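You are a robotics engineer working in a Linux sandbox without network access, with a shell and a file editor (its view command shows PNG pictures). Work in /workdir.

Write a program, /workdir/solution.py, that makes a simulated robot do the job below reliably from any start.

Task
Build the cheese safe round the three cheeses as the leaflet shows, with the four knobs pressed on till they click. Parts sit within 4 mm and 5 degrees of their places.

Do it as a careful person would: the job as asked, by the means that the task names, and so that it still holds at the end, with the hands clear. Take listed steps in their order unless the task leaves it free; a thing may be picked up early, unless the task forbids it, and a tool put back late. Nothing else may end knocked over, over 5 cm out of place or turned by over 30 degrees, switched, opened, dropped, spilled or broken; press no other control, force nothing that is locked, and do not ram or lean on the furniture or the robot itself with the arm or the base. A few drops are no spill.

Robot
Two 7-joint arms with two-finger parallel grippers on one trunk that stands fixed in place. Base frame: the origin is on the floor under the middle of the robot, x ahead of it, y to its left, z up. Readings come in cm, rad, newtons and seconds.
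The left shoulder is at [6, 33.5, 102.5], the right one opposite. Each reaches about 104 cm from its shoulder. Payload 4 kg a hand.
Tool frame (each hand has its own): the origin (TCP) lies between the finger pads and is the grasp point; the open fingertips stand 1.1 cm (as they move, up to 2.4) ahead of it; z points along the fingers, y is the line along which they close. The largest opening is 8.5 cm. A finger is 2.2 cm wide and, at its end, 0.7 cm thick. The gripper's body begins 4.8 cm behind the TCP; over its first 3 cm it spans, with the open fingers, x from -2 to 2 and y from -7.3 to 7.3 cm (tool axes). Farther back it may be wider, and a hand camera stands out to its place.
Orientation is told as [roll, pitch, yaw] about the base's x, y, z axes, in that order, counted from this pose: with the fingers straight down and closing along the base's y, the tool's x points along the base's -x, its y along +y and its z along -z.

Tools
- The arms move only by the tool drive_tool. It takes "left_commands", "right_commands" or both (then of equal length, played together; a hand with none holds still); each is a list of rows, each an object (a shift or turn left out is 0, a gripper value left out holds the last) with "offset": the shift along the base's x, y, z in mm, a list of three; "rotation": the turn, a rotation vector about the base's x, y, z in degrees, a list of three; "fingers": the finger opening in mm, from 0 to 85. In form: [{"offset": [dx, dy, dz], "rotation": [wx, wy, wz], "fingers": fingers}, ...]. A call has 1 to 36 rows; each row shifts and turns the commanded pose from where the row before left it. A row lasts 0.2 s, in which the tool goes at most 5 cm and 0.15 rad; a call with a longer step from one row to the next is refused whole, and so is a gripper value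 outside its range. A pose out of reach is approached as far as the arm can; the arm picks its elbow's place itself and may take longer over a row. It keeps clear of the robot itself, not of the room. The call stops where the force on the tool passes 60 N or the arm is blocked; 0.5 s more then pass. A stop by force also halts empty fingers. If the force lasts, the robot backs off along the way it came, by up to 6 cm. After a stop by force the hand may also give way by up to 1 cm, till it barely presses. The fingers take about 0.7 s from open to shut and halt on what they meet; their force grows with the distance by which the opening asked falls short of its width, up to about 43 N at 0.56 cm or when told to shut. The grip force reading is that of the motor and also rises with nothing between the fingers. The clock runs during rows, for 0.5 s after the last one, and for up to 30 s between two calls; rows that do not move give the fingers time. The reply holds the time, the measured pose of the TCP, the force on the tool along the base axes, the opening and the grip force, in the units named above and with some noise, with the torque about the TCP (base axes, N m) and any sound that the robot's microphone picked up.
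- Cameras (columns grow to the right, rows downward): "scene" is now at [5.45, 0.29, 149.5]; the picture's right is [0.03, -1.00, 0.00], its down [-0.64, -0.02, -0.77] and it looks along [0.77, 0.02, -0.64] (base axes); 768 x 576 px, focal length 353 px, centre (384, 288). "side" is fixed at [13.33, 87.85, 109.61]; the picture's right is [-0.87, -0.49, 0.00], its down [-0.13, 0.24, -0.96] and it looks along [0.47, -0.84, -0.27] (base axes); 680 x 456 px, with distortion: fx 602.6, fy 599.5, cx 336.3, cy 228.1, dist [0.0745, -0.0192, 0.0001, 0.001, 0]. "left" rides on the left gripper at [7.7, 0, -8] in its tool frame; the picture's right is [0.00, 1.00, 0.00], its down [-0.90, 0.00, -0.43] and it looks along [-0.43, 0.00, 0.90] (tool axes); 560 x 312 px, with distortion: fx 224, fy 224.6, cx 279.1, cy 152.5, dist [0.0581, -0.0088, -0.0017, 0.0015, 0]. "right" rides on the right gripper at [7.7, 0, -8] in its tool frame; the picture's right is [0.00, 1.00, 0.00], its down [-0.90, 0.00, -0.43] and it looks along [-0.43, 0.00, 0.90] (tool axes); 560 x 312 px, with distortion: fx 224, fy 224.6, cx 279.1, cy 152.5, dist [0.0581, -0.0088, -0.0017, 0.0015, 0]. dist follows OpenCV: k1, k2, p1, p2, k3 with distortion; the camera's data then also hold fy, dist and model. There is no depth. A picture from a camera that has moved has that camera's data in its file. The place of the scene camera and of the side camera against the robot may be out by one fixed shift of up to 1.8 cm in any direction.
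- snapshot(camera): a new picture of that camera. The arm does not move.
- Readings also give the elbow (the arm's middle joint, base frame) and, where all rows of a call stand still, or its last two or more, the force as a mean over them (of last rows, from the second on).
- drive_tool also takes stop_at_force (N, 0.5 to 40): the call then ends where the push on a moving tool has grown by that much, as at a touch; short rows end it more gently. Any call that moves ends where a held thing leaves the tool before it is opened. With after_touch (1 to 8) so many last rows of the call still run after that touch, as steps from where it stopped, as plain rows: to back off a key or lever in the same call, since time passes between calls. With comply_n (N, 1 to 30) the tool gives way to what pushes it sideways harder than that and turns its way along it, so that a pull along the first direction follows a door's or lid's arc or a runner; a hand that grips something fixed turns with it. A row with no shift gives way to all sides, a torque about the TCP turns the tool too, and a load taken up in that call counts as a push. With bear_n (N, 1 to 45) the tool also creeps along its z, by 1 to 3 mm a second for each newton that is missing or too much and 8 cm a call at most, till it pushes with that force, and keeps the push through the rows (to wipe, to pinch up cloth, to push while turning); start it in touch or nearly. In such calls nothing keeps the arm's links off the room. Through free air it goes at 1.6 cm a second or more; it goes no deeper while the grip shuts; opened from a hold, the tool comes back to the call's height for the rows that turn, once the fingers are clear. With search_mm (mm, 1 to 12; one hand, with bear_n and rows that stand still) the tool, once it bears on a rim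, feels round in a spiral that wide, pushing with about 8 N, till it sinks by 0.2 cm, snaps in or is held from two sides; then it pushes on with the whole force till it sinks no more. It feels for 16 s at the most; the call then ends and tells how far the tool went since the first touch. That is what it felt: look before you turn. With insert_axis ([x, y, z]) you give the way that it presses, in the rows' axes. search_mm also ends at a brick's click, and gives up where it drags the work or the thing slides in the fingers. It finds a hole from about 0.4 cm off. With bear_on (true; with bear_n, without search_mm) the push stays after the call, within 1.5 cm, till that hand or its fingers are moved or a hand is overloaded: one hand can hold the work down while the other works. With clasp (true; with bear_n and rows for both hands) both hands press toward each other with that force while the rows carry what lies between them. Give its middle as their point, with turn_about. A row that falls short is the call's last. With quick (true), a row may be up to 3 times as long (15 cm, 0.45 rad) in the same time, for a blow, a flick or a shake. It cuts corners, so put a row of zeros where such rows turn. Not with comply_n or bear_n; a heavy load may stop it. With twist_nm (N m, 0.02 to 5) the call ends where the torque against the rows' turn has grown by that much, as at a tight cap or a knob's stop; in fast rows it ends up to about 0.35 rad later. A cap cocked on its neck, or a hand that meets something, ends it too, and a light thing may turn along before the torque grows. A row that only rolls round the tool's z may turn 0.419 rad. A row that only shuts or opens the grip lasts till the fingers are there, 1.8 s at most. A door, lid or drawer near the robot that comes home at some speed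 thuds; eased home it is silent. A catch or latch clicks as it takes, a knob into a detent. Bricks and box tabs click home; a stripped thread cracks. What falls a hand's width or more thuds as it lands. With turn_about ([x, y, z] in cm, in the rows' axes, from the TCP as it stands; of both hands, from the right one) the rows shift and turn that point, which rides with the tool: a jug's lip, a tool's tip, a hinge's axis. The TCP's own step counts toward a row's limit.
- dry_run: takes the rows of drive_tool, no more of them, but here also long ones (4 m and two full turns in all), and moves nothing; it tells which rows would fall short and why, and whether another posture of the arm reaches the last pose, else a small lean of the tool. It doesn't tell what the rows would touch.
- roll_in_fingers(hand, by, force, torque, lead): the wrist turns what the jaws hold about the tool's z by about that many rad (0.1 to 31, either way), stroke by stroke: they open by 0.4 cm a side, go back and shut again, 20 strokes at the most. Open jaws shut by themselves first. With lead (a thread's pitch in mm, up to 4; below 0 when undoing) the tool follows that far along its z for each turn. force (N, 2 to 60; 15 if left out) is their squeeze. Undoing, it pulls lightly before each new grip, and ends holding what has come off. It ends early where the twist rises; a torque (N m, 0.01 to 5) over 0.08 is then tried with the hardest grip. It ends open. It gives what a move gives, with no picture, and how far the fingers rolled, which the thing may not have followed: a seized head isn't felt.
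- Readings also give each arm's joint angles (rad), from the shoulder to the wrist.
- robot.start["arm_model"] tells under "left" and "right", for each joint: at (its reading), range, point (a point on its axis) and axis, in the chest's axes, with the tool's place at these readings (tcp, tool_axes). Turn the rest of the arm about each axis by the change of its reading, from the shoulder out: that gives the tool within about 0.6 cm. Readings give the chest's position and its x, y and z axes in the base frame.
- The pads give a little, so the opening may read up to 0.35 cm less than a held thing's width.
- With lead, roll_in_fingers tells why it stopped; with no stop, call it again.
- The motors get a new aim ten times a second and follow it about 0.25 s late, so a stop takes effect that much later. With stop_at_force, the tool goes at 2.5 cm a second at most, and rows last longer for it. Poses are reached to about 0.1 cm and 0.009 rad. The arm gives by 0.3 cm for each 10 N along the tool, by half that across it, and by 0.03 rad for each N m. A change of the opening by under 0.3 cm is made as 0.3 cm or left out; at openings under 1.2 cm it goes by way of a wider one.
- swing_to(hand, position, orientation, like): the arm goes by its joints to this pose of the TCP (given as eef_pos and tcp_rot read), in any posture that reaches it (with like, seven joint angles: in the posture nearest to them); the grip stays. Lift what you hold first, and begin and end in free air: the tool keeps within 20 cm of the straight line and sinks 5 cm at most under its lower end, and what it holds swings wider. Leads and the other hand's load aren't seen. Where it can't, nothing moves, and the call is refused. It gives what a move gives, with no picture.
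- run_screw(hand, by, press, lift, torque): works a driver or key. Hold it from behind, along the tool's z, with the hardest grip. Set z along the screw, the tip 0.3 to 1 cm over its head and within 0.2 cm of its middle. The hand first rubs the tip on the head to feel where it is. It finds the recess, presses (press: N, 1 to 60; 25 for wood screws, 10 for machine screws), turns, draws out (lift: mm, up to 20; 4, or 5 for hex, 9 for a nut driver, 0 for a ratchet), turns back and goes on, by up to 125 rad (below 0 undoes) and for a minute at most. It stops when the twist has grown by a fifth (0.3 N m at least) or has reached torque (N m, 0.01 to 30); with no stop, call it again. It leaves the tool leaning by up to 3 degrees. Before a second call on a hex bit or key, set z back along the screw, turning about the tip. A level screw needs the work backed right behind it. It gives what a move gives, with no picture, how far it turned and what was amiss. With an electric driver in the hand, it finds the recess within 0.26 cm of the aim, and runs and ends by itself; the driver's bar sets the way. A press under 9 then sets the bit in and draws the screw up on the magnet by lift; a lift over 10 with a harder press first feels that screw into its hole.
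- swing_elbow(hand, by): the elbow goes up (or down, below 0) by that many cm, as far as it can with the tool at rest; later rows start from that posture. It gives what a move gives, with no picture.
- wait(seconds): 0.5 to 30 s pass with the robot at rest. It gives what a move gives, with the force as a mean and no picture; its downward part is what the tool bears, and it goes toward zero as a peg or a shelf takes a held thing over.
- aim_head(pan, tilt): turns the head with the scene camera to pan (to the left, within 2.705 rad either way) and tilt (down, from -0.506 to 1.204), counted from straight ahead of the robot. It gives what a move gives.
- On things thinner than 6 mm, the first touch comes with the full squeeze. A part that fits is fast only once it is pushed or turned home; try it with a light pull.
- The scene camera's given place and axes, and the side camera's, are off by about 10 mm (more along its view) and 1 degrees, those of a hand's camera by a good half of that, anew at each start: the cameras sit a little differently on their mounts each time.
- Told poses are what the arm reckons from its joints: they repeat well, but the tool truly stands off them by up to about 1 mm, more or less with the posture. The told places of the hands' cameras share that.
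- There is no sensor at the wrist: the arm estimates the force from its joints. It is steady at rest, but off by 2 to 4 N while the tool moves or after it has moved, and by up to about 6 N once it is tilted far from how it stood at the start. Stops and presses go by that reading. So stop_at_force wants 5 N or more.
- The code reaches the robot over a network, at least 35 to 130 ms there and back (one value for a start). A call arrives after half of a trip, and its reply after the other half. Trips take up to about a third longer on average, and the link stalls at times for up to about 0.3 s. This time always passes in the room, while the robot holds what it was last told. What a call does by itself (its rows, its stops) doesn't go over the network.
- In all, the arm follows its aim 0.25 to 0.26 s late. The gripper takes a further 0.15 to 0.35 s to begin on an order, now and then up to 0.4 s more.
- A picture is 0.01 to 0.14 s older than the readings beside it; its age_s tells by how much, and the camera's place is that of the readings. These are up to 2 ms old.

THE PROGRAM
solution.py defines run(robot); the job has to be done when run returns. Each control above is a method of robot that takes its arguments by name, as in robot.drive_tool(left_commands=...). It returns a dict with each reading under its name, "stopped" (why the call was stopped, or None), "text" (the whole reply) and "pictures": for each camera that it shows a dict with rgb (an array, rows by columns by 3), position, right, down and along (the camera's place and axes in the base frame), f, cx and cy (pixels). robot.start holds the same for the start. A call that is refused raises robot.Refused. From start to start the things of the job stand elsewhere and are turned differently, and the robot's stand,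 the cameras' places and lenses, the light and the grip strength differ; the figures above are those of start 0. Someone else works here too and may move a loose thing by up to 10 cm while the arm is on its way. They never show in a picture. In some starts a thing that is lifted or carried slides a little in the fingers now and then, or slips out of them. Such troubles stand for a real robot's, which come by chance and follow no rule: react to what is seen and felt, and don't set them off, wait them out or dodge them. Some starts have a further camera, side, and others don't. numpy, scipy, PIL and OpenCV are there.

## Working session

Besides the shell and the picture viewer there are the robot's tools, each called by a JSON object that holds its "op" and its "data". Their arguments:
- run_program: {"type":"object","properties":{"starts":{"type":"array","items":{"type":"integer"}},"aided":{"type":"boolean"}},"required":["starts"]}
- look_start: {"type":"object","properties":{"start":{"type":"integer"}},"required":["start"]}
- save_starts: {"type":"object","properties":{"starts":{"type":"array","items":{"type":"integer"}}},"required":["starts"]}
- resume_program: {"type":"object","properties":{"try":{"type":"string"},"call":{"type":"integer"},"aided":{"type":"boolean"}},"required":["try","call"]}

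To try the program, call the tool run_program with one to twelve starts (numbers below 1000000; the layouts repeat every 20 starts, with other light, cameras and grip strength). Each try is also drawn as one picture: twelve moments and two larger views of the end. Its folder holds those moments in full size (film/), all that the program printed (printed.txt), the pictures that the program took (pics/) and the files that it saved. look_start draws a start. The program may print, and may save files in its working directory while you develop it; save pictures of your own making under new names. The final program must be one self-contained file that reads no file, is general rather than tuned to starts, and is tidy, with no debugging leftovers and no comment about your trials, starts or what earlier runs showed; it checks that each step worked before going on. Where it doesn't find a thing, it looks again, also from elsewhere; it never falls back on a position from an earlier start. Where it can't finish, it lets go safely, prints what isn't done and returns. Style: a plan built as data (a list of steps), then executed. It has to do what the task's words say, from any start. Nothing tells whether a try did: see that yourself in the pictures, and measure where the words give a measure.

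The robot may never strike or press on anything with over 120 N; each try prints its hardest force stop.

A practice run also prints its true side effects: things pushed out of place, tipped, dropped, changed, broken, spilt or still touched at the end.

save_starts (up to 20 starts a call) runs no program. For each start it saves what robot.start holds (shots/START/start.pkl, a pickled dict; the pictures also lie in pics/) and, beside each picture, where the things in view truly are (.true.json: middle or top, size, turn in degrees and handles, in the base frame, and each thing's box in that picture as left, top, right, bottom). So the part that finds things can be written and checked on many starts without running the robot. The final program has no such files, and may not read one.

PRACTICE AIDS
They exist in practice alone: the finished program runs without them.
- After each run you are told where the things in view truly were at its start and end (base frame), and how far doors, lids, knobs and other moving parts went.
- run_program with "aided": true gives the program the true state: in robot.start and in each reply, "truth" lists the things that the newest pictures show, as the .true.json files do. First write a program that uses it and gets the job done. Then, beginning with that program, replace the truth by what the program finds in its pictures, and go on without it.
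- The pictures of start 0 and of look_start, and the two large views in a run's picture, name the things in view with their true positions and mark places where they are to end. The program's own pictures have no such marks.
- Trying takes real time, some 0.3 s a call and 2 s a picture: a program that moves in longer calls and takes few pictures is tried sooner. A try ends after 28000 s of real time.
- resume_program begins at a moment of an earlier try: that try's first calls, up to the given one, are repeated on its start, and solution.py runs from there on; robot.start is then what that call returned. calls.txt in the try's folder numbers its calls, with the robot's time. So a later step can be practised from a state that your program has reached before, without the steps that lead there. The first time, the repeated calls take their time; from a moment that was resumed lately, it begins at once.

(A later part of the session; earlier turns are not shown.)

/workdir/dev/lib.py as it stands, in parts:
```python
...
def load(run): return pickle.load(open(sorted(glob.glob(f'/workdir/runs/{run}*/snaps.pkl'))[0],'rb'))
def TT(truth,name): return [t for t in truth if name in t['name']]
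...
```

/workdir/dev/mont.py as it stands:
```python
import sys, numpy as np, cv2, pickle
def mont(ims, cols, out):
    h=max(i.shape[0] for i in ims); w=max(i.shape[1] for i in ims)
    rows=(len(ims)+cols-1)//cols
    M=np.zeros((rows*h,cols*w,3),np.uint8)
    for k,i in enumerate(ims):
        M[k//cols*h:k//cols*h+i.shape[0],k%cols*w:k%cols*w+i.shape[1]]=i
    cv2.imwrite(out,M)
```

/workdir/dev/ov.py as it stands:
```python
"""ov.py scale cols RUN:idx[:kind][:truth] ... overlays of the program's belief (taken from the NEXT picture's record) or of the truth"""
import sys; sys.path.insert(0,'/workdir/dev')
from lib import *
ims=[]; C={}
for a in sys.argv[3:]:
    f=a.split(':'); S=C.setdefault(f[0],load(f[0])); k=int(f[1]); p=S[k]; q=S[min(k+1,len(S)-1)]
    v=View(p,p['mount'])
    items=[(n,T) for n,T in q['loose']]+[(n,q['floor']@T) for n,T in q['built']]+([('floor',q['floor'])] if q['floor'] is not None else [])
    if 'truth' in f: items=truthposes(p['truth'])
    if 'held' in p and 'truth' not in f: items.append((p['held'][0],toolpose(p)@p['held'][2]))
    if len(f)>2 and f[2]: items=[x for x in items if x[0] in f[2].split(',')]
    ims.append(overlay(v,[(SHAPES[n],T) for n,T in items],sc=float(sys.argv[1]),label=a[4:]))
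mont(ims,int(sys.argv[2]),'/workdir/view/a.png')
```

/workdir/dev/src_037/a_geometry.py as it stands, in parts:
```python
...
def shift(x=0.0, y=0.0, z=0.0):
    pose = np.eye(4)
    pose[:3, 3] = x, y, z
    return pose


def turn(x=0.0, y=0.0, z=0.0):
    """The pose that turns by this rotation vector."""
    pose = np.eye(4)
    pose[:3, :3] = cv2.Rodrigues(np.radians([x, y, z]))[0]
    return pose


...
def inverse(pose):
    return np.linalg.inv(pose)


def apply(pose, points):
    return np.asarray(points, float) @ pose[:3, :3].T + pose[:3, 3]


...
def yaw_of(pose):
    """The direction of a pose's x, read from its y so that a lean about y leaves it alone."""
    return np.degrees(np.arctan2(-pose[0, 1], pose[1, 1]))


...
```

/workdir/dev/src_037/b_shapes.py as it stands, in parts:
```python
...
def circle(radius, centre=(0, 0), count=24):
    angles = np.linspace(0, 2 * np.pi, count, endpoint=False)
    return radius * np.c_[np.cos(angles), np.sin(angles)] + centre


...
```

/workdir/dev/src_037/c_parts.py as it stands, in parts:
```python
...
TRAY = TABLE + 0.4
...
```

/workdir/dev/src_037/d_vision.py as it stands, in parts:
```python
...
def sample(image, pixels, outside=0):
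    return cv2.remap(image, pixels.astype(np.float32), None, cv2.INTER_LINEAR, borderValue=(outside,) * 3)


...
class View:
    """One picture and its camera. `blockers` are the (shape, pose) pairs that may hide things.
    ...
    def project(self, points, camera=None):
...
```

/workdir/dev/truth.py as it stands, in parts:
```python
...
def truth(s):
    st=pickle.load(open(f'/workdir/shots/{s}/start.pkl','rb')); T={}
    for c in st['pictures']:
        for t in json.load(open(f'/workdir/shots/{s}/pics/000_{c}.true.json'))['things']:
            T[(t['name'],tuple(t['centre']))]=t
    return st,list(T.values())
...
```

View /workdir/view/a.png

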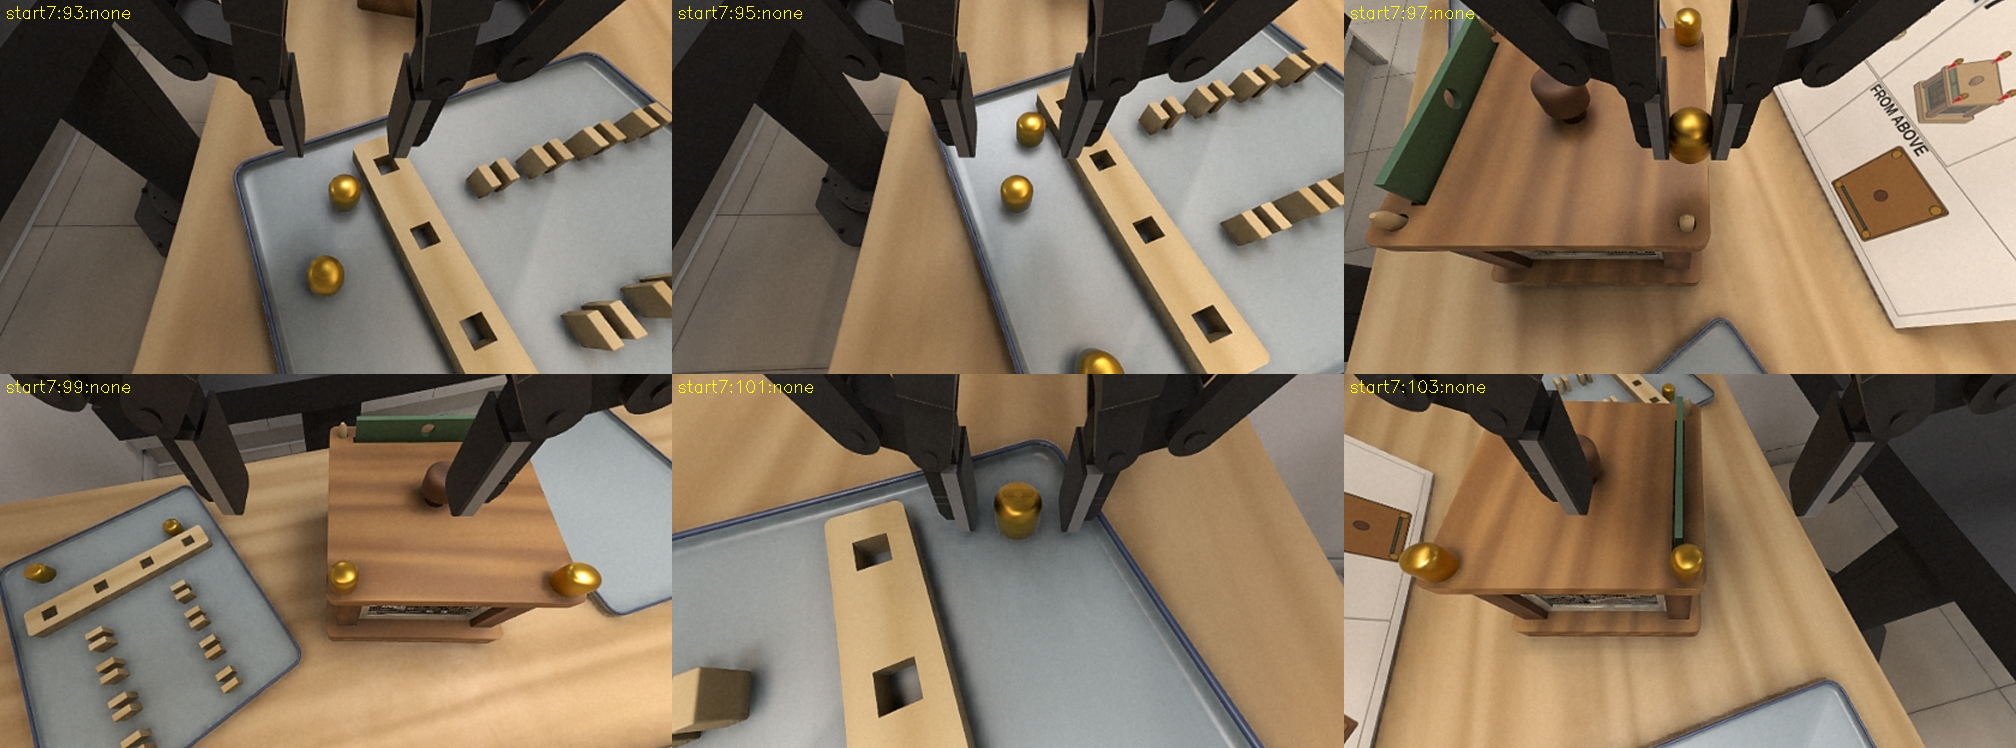

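```bash
cd /workdir; cat dev/lib.py dev/truth.py | head -80; python3 - <<'E'
import json,glob
f=sorted(glob.glob('shots/7/pics/*scene*.true.json')+glob.glob('shots/7/*scene*.true.json'))
print(f)
for t in json.load(open(f[0])) if isinstance(json.load(open(f[0])),list) else json.load(open(f[0])).get('things',json.load(open(f[0]))): print(t)
E
```

```text
import glob, pickle, sys, os
for f in sorted(glob.glob('/workdir/dev/src/*.py')): exec(compile(open(f).read(),f,'exec'))
sys.path.insert(0,'/workdir/dev')
from mont import mont
np.set_printoptions(precision=3,suppress=True,linewidth=200)
def tilt_of(pose): return np.degrees(np.arccos(np.clip(abs(pose[2, 2]), 0, 1)))
def load(run): return pickle.load(open(sorted(glob.glob(f'/workdir/runs/{run}*/snaps.pkl'))[0],'rb'))
def TT(truth,name): return [t for t in truth if name in t['name']]
def toolpose(p):
    h=p['cam']; T=shift(*p['last'][h+'_eef_pos']); T[:3,:3]=Rotation.from_euler('xyz',p['last'][h+'_tcp_rot']).as_matrix()@np.diag([-1.,1,-1]); return T
def tpose(t,dyaw=90): return shift(*t['centre'][:2],t['foot_top_z'][0])@turn(z=t['yaw']+dyaw)
def overlay(v,items,sc=2,crop=None,pad=25,flip=True,label=None):
    im=v.image[:,:,::-1].clip(0,255).astype(np.uint8); px=[v.edges(s,T)[1] for s,T in items]; o=np.zeros(2)
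    if crop:
        a=np.concatenate(px) if sum(map(len,px)) else v.size[None]/2; c=(a.min(0)+a.max(0))/2 if crop is True or len(crop)==2 else np.array(crop[2:]); wh=(a.max(0)-a.min(0)+2*pad) if crop is True else np.array(crop[:2])
        wh=np.minimum(wh,v.size).astype(int); o=np.clip(c-wh/2,0,v.size-wh).astype(int); im=im[o[1]:o[1]+wh[1],o[0]:o[0]+wh[0]]
    im=cv2.resize(im,None,fx=sc,fy=sc,interpolation=cv2.INTER_CUBIC)
    for k,a in enumerate(px):
        for q in a: cv2.circle(im,tuple((((q-o+.5)*sc-.5)*16).astype(int).tolist()),20,[(0,255,0),(255,255,0),(255,0,255),(0,0,255)][k%4],-1,cv2.LINE_AA,4)
    if flip and v.size[1]==312: im=im[::-1,::-1].copy()
    if label is not None: cv2.putText(im,str(label),(5,18),0,.55,(0,255,255),1)
    return im
NAMES={'floor':'floor','post':'post','panel':'panel','door':'door','knob':'knob','roof':'roof','camembert':'camembert','wedge':'wedge','gouda':'gouda'}
def truthposes(T):
    out=[]
    for k in NAMES:
        for t in TT(T,k):
            P=tpose(t,0 if k in('post','wedge','gouda','camembert') else 90)
            if k=='door' and t['tilt']==3: P=P@shift(-.35)@turn(y=3)
            out.append((k,P))
    return out
SHAPES={k.name:k.shape for k in PARTS+(FLOOR,)}
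KINDS={k.name:k for k in PARTS+(FLOOR,)}
import json, pickle, numpy as np
def truth(s):
    st=pickle.load(open(f'/workdir/shots/{s}/start.pkl','rb')); T={}
    for c in st['pictures']:
        for t in json.load(open(f'/workdir/shots/{s}/pics/000_{c}.true.json'))['things']:
            T[(t['name'],tuple(t['centre']))]=t
    return st,list(T.values())
def TT(truth,name): return [t for t in truth if name in t['name']]
['shots/7/pics/000_scene.true.json']
{'name': 'cheese safe floor', 'centre': [58.5, -4.9, 75.3], 'size': [19.0, 19.0, 2.6], 'yaw': -105.0, 'tilt': 0, 'foot_top_z': [74.0, 76.6], 'box': [351, 260, 423, 323]}
{'name': 'grooved post', 'centre': [48.0, -31.1, 81.4], 'size': [2.2, 2.2, 14.1], 'yaw': -68.0, 'tilt': 0, 'foot_top_z': [74.4, 88.5], 'box': [476, 284, 498, 317]}
{'name': 'grooved post', 'centre': [50.0, -35.9, 81.4], 'size': [2.2, 2.2, 14.1], 'yaw': 22.0, 'tilt': 0, 'foot_top_z': [74.4, 88.5], 'box': [492, 279, 513, 311]}
{'name': 'grooved post', 'centre': [51.9, -40.8, 81.4], 'size': [2.2, 2.2, 14.1], 'yaw': -68.0, 'tilt': 0, 'foot_top_z': [74.4, 88.5], 'box': [506, 271, 529, 305]}
{'name': 'grooved post', 'centre': [53.8, -45.6, 81.4], 'size': [2.2, 2.2, 14.1], 'yaw': 22.0, 'tilt': 0, 'foot_top_z': [74.4, 88.5], 'box': [521, 267, 544, 299]}
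{'name': 'gauze panel', 'centre': [56.6, -36.1, 79.3], 'size': [13.2, 0.5, 9.8], 'yaw': -68.0, 'tilt': 0, 'foot_top_z': [74.4, 84.2], 'box': [471, 264, 518, 300]}
{'name': 'gauze panel', 'centre': [60.3, -34.6, 79.3], 'size': [13.2, 0.5, 9.8], 'yaw': -68.0, 'tilt': 0, 'foot_top_z': [74.4, 84.2], 'box': [464, 255, 509, 290]}
{'name': 'gauze panel', 'centre': [64.0, -33.1, 79.3], 'size': [13.2, 0.5, 9.8], 'yaw': -68.0, 'tilt': 0, 'foot_top_z': [74.4, 84.2], 'box': [457, 246, 500, 281]}
{'name': 'sliding gauze door', 'centre': [68.0, -31.6, 81.1], 'size': [13.2, 0.5, 13.4], 'yaw': -68.0, 'tilt': 3, 'foot_top_z': [74.4, 87.8], 'box': [450, 228, 494, 272]}
{'name': 'small camembert', 'centre': [44.0, 33.3, 75.7], 'size': [5.4, 5.4, 2.6], 'yaw': 4.0, 'tilt': 0, 'foot_top_z': [74.4, 77.0], 'box': [241, 326, 265, 347]}
{'name': 'blue cheese wedge', 'centre': [44.5, 25.6, 76.0], 'size': [5.2, 3.6, 3.2], 'yaw': 4.0, 'tilt': 0, 'foot_top_z': [74.4, 77.6], 'box': [274, 322, 290, 344]}
{'name': 'waxed gouda block', 'centre': [45.0, 18.7, 75.7], 'size': [4.6, 2.8, 2.6], 'yaw': 4.0, 'tilt': 0, 'foot_top_z': [74.4, 77.0], 'box': [300, 321, 313, 341]}
{'name': 'cheese safe roof', 'centre': [60.2, 27.0, 76.5], 'size': [18.2, 18.2, 4.2], 'yaw': -86.0, 'tilt': 0, 'foot_top_z': [74.4, 78.6], 'box': [251, 265, 317, 318]}
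{'name': 'brass knob', 'centre': [42.3, -33.4, 75.4], 'size': [2.1, 2.1, 2.0], 'yaw': -68.0, 'tilt': 0, 'foot_top_z': [74.4, 76.4], 'box': [490, 328, 499, 337]}
{'name': 'brass knob', 'centre': [44.2, -38.2, 75.4], 'size': [2.1, 2.1, 2.0], 'yaw': -68.0, 'tilt': 0, 'foot_top_z': [74.4, 76.4], 'box': [505, 321, 514, 330]}
{'name': 'brass knob', 'centre': [46.1, -43.1, 75.4], 'size': [2.1, 2.1, 2.0], 'yaw': -68.0, 'tilt': 0, 'foot_top_z': [74.4, 76.4], 'box': [519, 314, 528, 323]}
```

```bash
cd /workdir; cat > dev/t30.py <<'E'
import sys; sys.path.insert(0,'/workdir/dev')
from lib import *
from truth import truth
for s in range(20):
    st,T=truth(s)
    P=TT(T,'post'); D=TT(T,'door')[0]; F=TT(T,'floor')[0]
    c=np.mean([p['centre'][:2] for p in P],0); R=shift(*c,0)@turn(z=D['yaw']+90)
    if apply(inverse(R),D['centre'])[0]<0: R=R@turn(z=180)
    f=lambda n:[apply(inverse(R),t['centre'])[:2].round(1).tolist() for t in TT(T,n)]
    print(s,len(P),c.round(1),round(yaw_of(R)),f('post'),f('panel'),f('door'),f('knob'),f('floor'))
E
python3 dev/t30.py; python3 dev/ov.py 2 2 037_start7:105:none 037_start7:106:none 037_start7:104:none 037_start7:94:none
```

```text
0 4 [ 58.4 -28.4] -2 [[0.0, 7.8], [-0.0, 2.6], [-0.0, -2.6], [0.0, -7.8]] [[6.1, 0.0], [10.1, 0.1], [14.1, -0.0]] [[18.4, 0.0]] [[-6.2, 7.8], [-6.2, 2.6], [-6.2, -2.6]] [[7.9, 31.7]]
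1 4 [ 44.2 -32.6] -1 [[-0.1, 7.8], [0.0, 2.6], [-0.0, -2.6], [0.1, -7.8]] [[6.2, 0.0], [10.2, 0.1], [14.1, 0.1]] [[18.5, 0.1]] [[-6.3, 7.8], [-6.2, 2.6], [-6.2, -2.6]] [[8.9, 35.0]]
2 4 [ 55.2 -28.8] 0 [[0.0, 7.8], [0.0, 2.6], [-0.0, -2.6], [-0.0, -7.8]] [[6.0, -0.0], [10.0, -0.0], [14.0, -0.1]] [[18.3, -0.1]] [[-6.1, 7.8], [-6.2, 2.6], [-6.2, -2.6]] [[6.9, 34.2]]
3 4 [ 46. -36.] 11 [[0.0, 7.8], [0.1, 2.6], [-0.1, -2.6], [-0.0, -7.8]] [[6.1, -0.1], [10.1, -0.0], [14.1, -0.1]] [[18.4, -0.1]] [[-6.2, 7.8], [-6.2, 2.6], [-6.3, -2.6]] [[11.7, 27.7]]
4 4 [ 58.2 -35. ] -7 [[-0.1, 7.8], [-0.0, 2.6], [0.0, -2.6], [0.1, -7.8]] [[6.0, -0.0], [10.1, 0.1], [14.1, 0.1]] [[18.3, 0.1]] [[-6.3, 7.7], [-6.3, 2.5], [-6.2, -2.6]] [[7.1, 29.9]]
5 4 [ 40.4 -31.3] 10 [[0.0, 7.8], [-0.0, 2.6], [-0.0, -2.6], [-0.0, -7.8]] [[6.1, -0.0], [10.1, -0.0], [14.1, -0.0]] [[18.4, 0.0]] [[-6.2, 7.8], [-6.2, 2.6], [-6.2, -2.6]] [[13.2, 28.5]]
6 4 [ 46.4 -45.3] 18 [[0.0, 7.8], [0.0, 2.6], [0.0, -2.6], [-0.1, -7.8]] [[6.1, 0.0], [10.1, -0.0], [14.1, -0.1]] [[18.4, -0.1]] [[-6.2, 7.8], [-6.2, 2.6], [-6.3, -2.6]] [[17.7, 33.7]]
7 4 [ 50.9 -38.4] 22 [[0.0, 7.8], [0.1, 2.6], [-0.0, -2.6], [-0.1, -7.8]] [[6.1, -0.0], [10.1, -0.0], [14.1, -0.0]] [[18.4, -0.1]] [[-6.1, 7.8], [-6.2, 2.7], [-6.3, -2.6]] [[19.6, 28.2]]
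8 4 [ 49.2 -27.4] -11 [[0.1, 7.8], [0.1, 2.6], [-0.1, -2.6], [-0.1, -7.8]] [[6.1, 0.0], [10.1, -0.0], [14.1, -0.1]] [[18.4, -0.0]] [[-6.2, 7.8], [-6.2, 2.6], [-6.2, -2.6]] [[1.7, 33.3]]
9 4 [ 44.1 -37.3] -7 [[-0.0, 7.8], [-0.0, 2.6], [0.0, -2.6], [0.1, -7.8]] [[6.1, 0.1], [10.1, 0.1], [14.1, 0.0]] [[18.4, 0.1]] [[-6.2, 7.8], [-6.2, 2.6], [-6.1, -2.6]] [[5.8, 33.3]]
10 4 [ 43.8 -25.7] -5 [[0.0, 7.8], [-0.0, 2.6], [-0.0, -2.6], [0.0, -7.8]] [[6.1, -0.0], [10.1, 0.0], [14.1, -0.0]] [[18.4, -0.1]] [[-6.2, 7.8], [-6.2, 2.6], [-6.2, -2.6]] [[7.1, 32.3]]
11 4 [ 45.4 -28.6] 12 [[0.0, 7.8], [0.0, 2.6], [-0.0, -2.6], [-0.0, -7.8]] [[6.1, -0.0], [10.1, -0.1], [14.1, -0.1]] [[18.4, -0.1]] [[-6.1, 7.8], [-6.2, 2.6], [-6.2, -2.6]] [[14.7, 31.5]]
12 4 [ 45.4 -23.7] -12 [[0.0, 7.8], [0.0, 2.6], [-0.0, -2.6], [-0.0, -7.8]] [[6.1, -0.0], [10.1, -0.0], [14.1, -0.1]] [[18.4, -0.1]] [[-6.2, 7.8], [-6.2, 2.6], [-6.3, -2.6]] [[2.4, 30.3]]
13 4 [ 49.8 -30.6] 7 [[-0.0, 7.8], [0.0, 2.6], [-0.0, -2.6], [0.0, -7.8]] [[6.0, 0.0], [10.1, 0.0], [14.1, 0.0]] [[18.4, 0.1]] [[-6.2, 7.8], [-6.2, 2.6], [-6.2, -2.6]] [[11.4, 29.7]]
14 4 [ 44.2 -36.2] -9 [[-0.0, 7.8], [-0.0, 2.6], [-0.0, -2.6], [0.0, -7.8]] [[6.1, 0.0], [10.1, -0.0], [14.1, -0.0]] [[18.4, -0.0]] [[-6.2, 7.8], [-6.2, 2.6], [-6.2, -2.6]] [[5.1, 31.6]]
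15 4 [ 54.4 -26.8] -11 [[0.0, 7.8], [0.0, 2.6], [-0.0, -2.6], [-0.0, -7.8]] [[6.0, -0.0], [10.1, 0.1], [14.1, 0.0]] [[18.3, 0.0]] [[-6.2, 7.8], [-6.2, 2.6], [-6.2, -2.6]] [[2.1, 30.7]]
16 4 [ 54.8 -30.5] 1 [[0.1, 7.8], [-0.0, 2.6], [-0.0, -2.6], [-0.0, -7.8]] [[6.1, -0.0], [10.1, 0.0], [14.1, -0.0]] [[18.4, -0.0]] [[-6.1, 7.8], [-6.2, 2.6], [-6.2, -2.6]] [[9.1, 31.0]]
17 4 [ 38.6 -39.4] -6 [[0.1, 7.8], [0.0, 2.6], [-0.1, -2.6], [-0.0, -7.8]] [[6.1, -0.0], [10.1, 0.0], [14.1, -0.1]] [[18.4, -0.0]] [[-6.2, 7.8], [-6.2, 2.6], [-6.2, -2.6]] [[7.0, 31.0]]
18 4 [ 60.6 -37.5] -7 [[-0.1, 7.8], [-0.0, 2.6], [0.0, -2.6], [0.0, -7.8]] [[6.1, 0.0], [10.1, 0.0], [14.1, -0.0]] [[18.4, 0.0]] [[-6.2, 7.8], [-6.2, 2.5], [-6.2, -2.6]] [[2.2, 35.1]]
19 4 [ 55.  -30.3] 0 [[0.0, 7.8], [0.0, 2.6], [0.0, -2.6], [0.0, -7.8]] [[6.1, -0.0], [10.1, -0.0], [14.1, -0.0]] [[18.4, -0.0]] [[-6.2, 7.7], [-6.2, 2.5], [-6.2, -2.7]] [[8.8, 29.9]]
```

View /workdir/view/a.png

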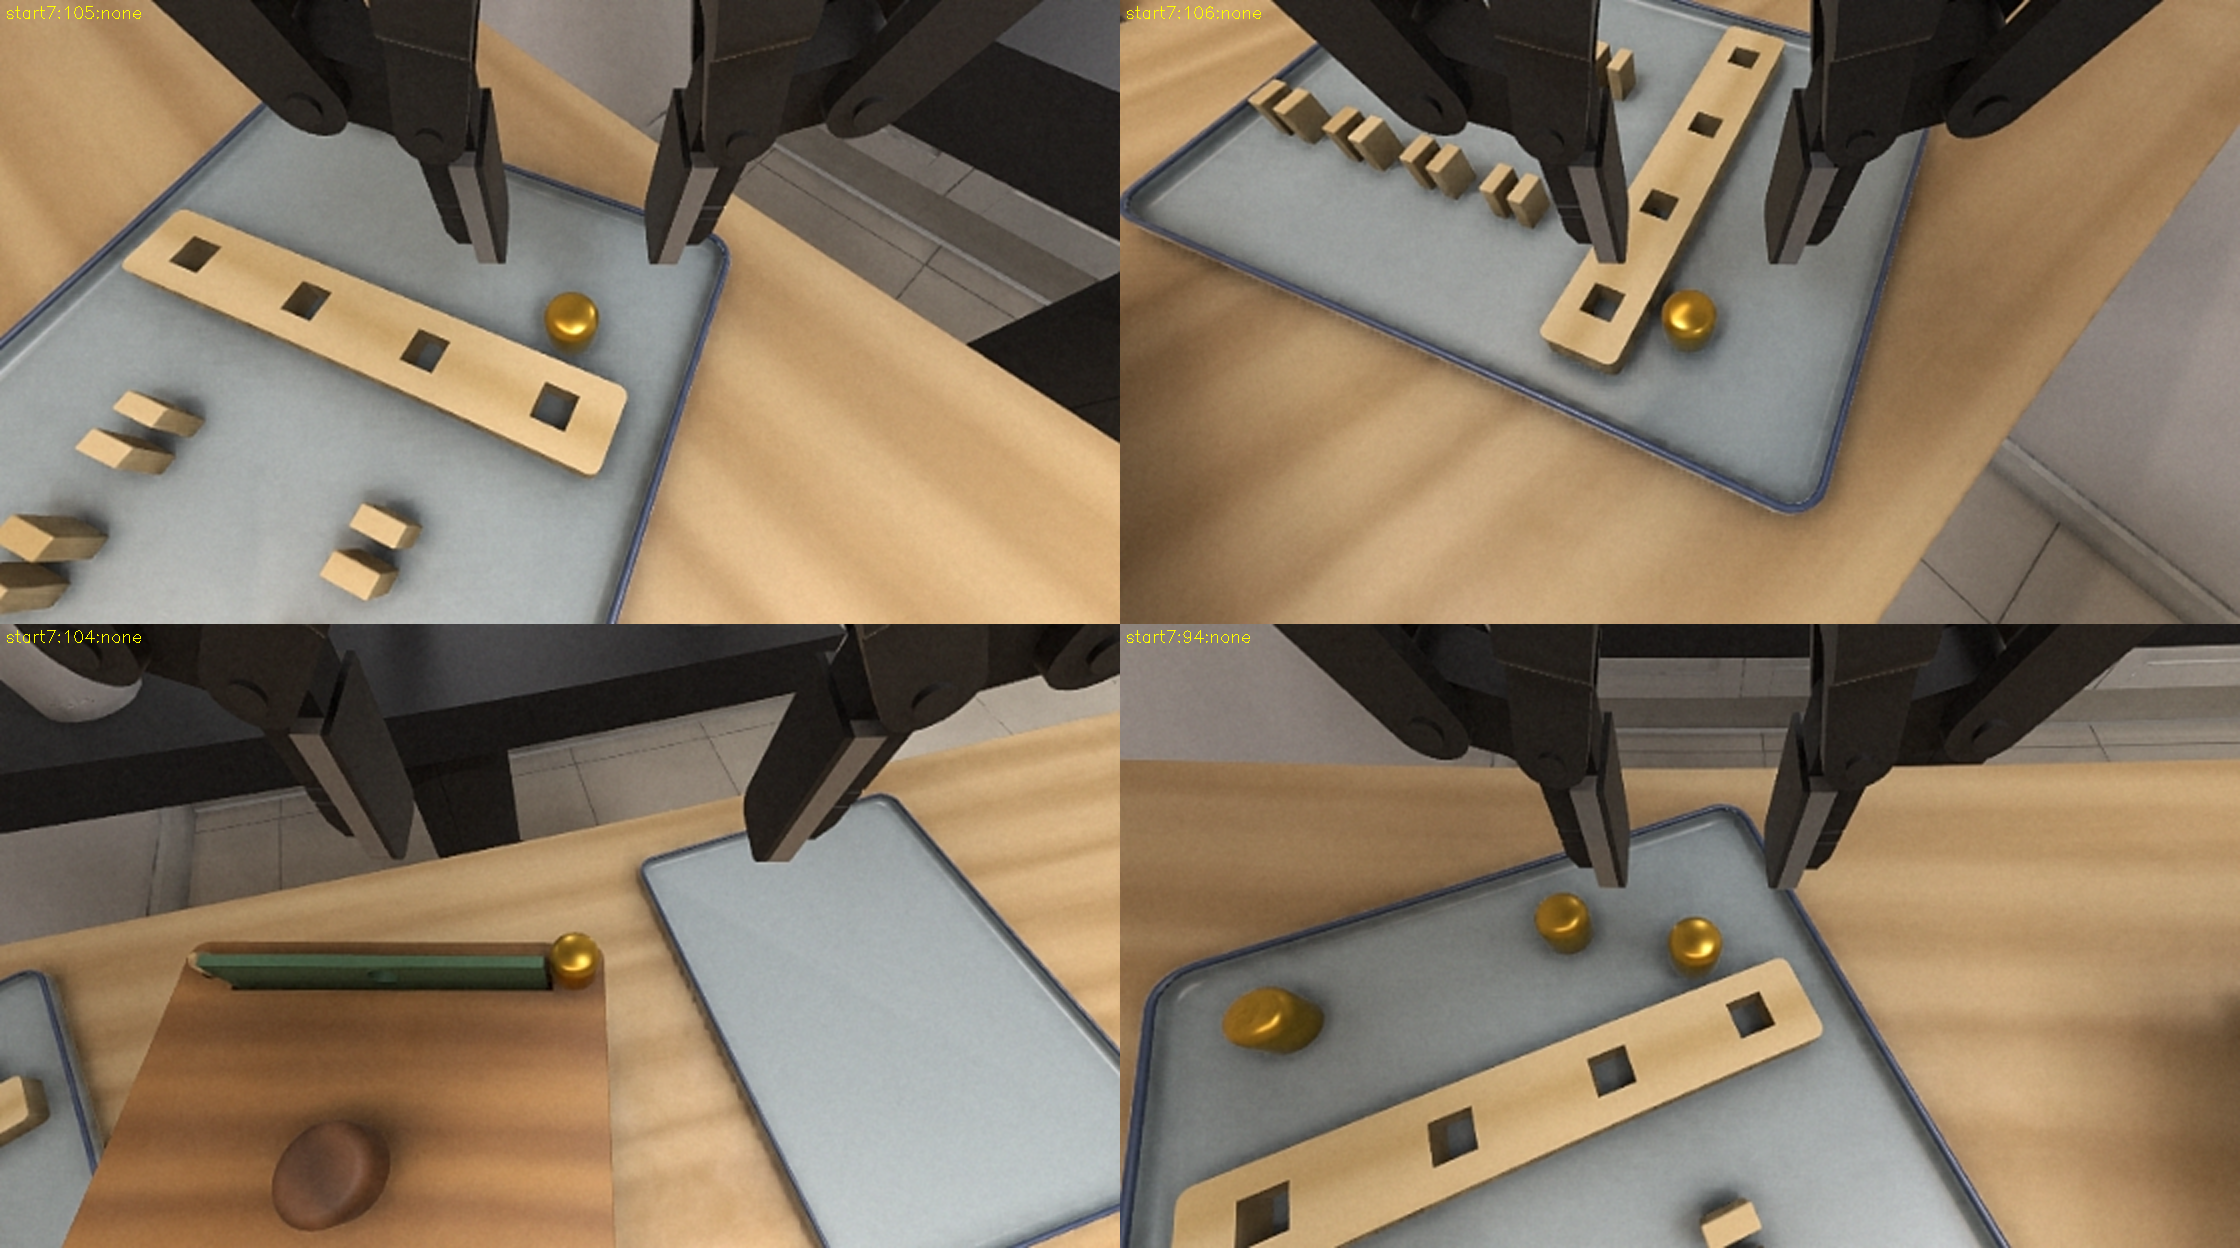

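```bash
cd /workdir; cat > dev/t31.py <<'E'
import sys; sys.path.insert(0,'/workdir/dev')
from lib import *
S=load('037_start7')
R=shift(50.93,-38.35,TRAY)@turn(z=22)
# top-down rectified views at several heights
ims=[]
for k,z in ((106,1.4),(94,1.4),(105,1.4),(106,2.4),(93,2.4),(105,2.4)):
    p=S[k]; v=View(p,p['mount'])
    xs=np.arange(25,-13,-1/16); ys=np.arange(16,-16,-1/16)
    g=np.dstack(np.meshgrid(xs,ys,z,indexing='ij'))
    im=sample(v.image,v.project(apply(R,g)))[:,:,::-1].clip(0,255).astype(np.uint8).copy()
    for x in range(-12,25,2):
        for y in range(-14,16,2): cv2.circle(im,(int((16-y)*16),int((25-x)*16)),1 if x%10 or y%10 else 3,(0,0,255),-1)
    cv2.putText(im,f'{k} z{z}',(5,18),0,.55,(0,255,255),1); ims.append(im)
mont(ims,3,'/workdir/view/a.png')
E
python3 dev/t31.py
```

```text
(no output)
```

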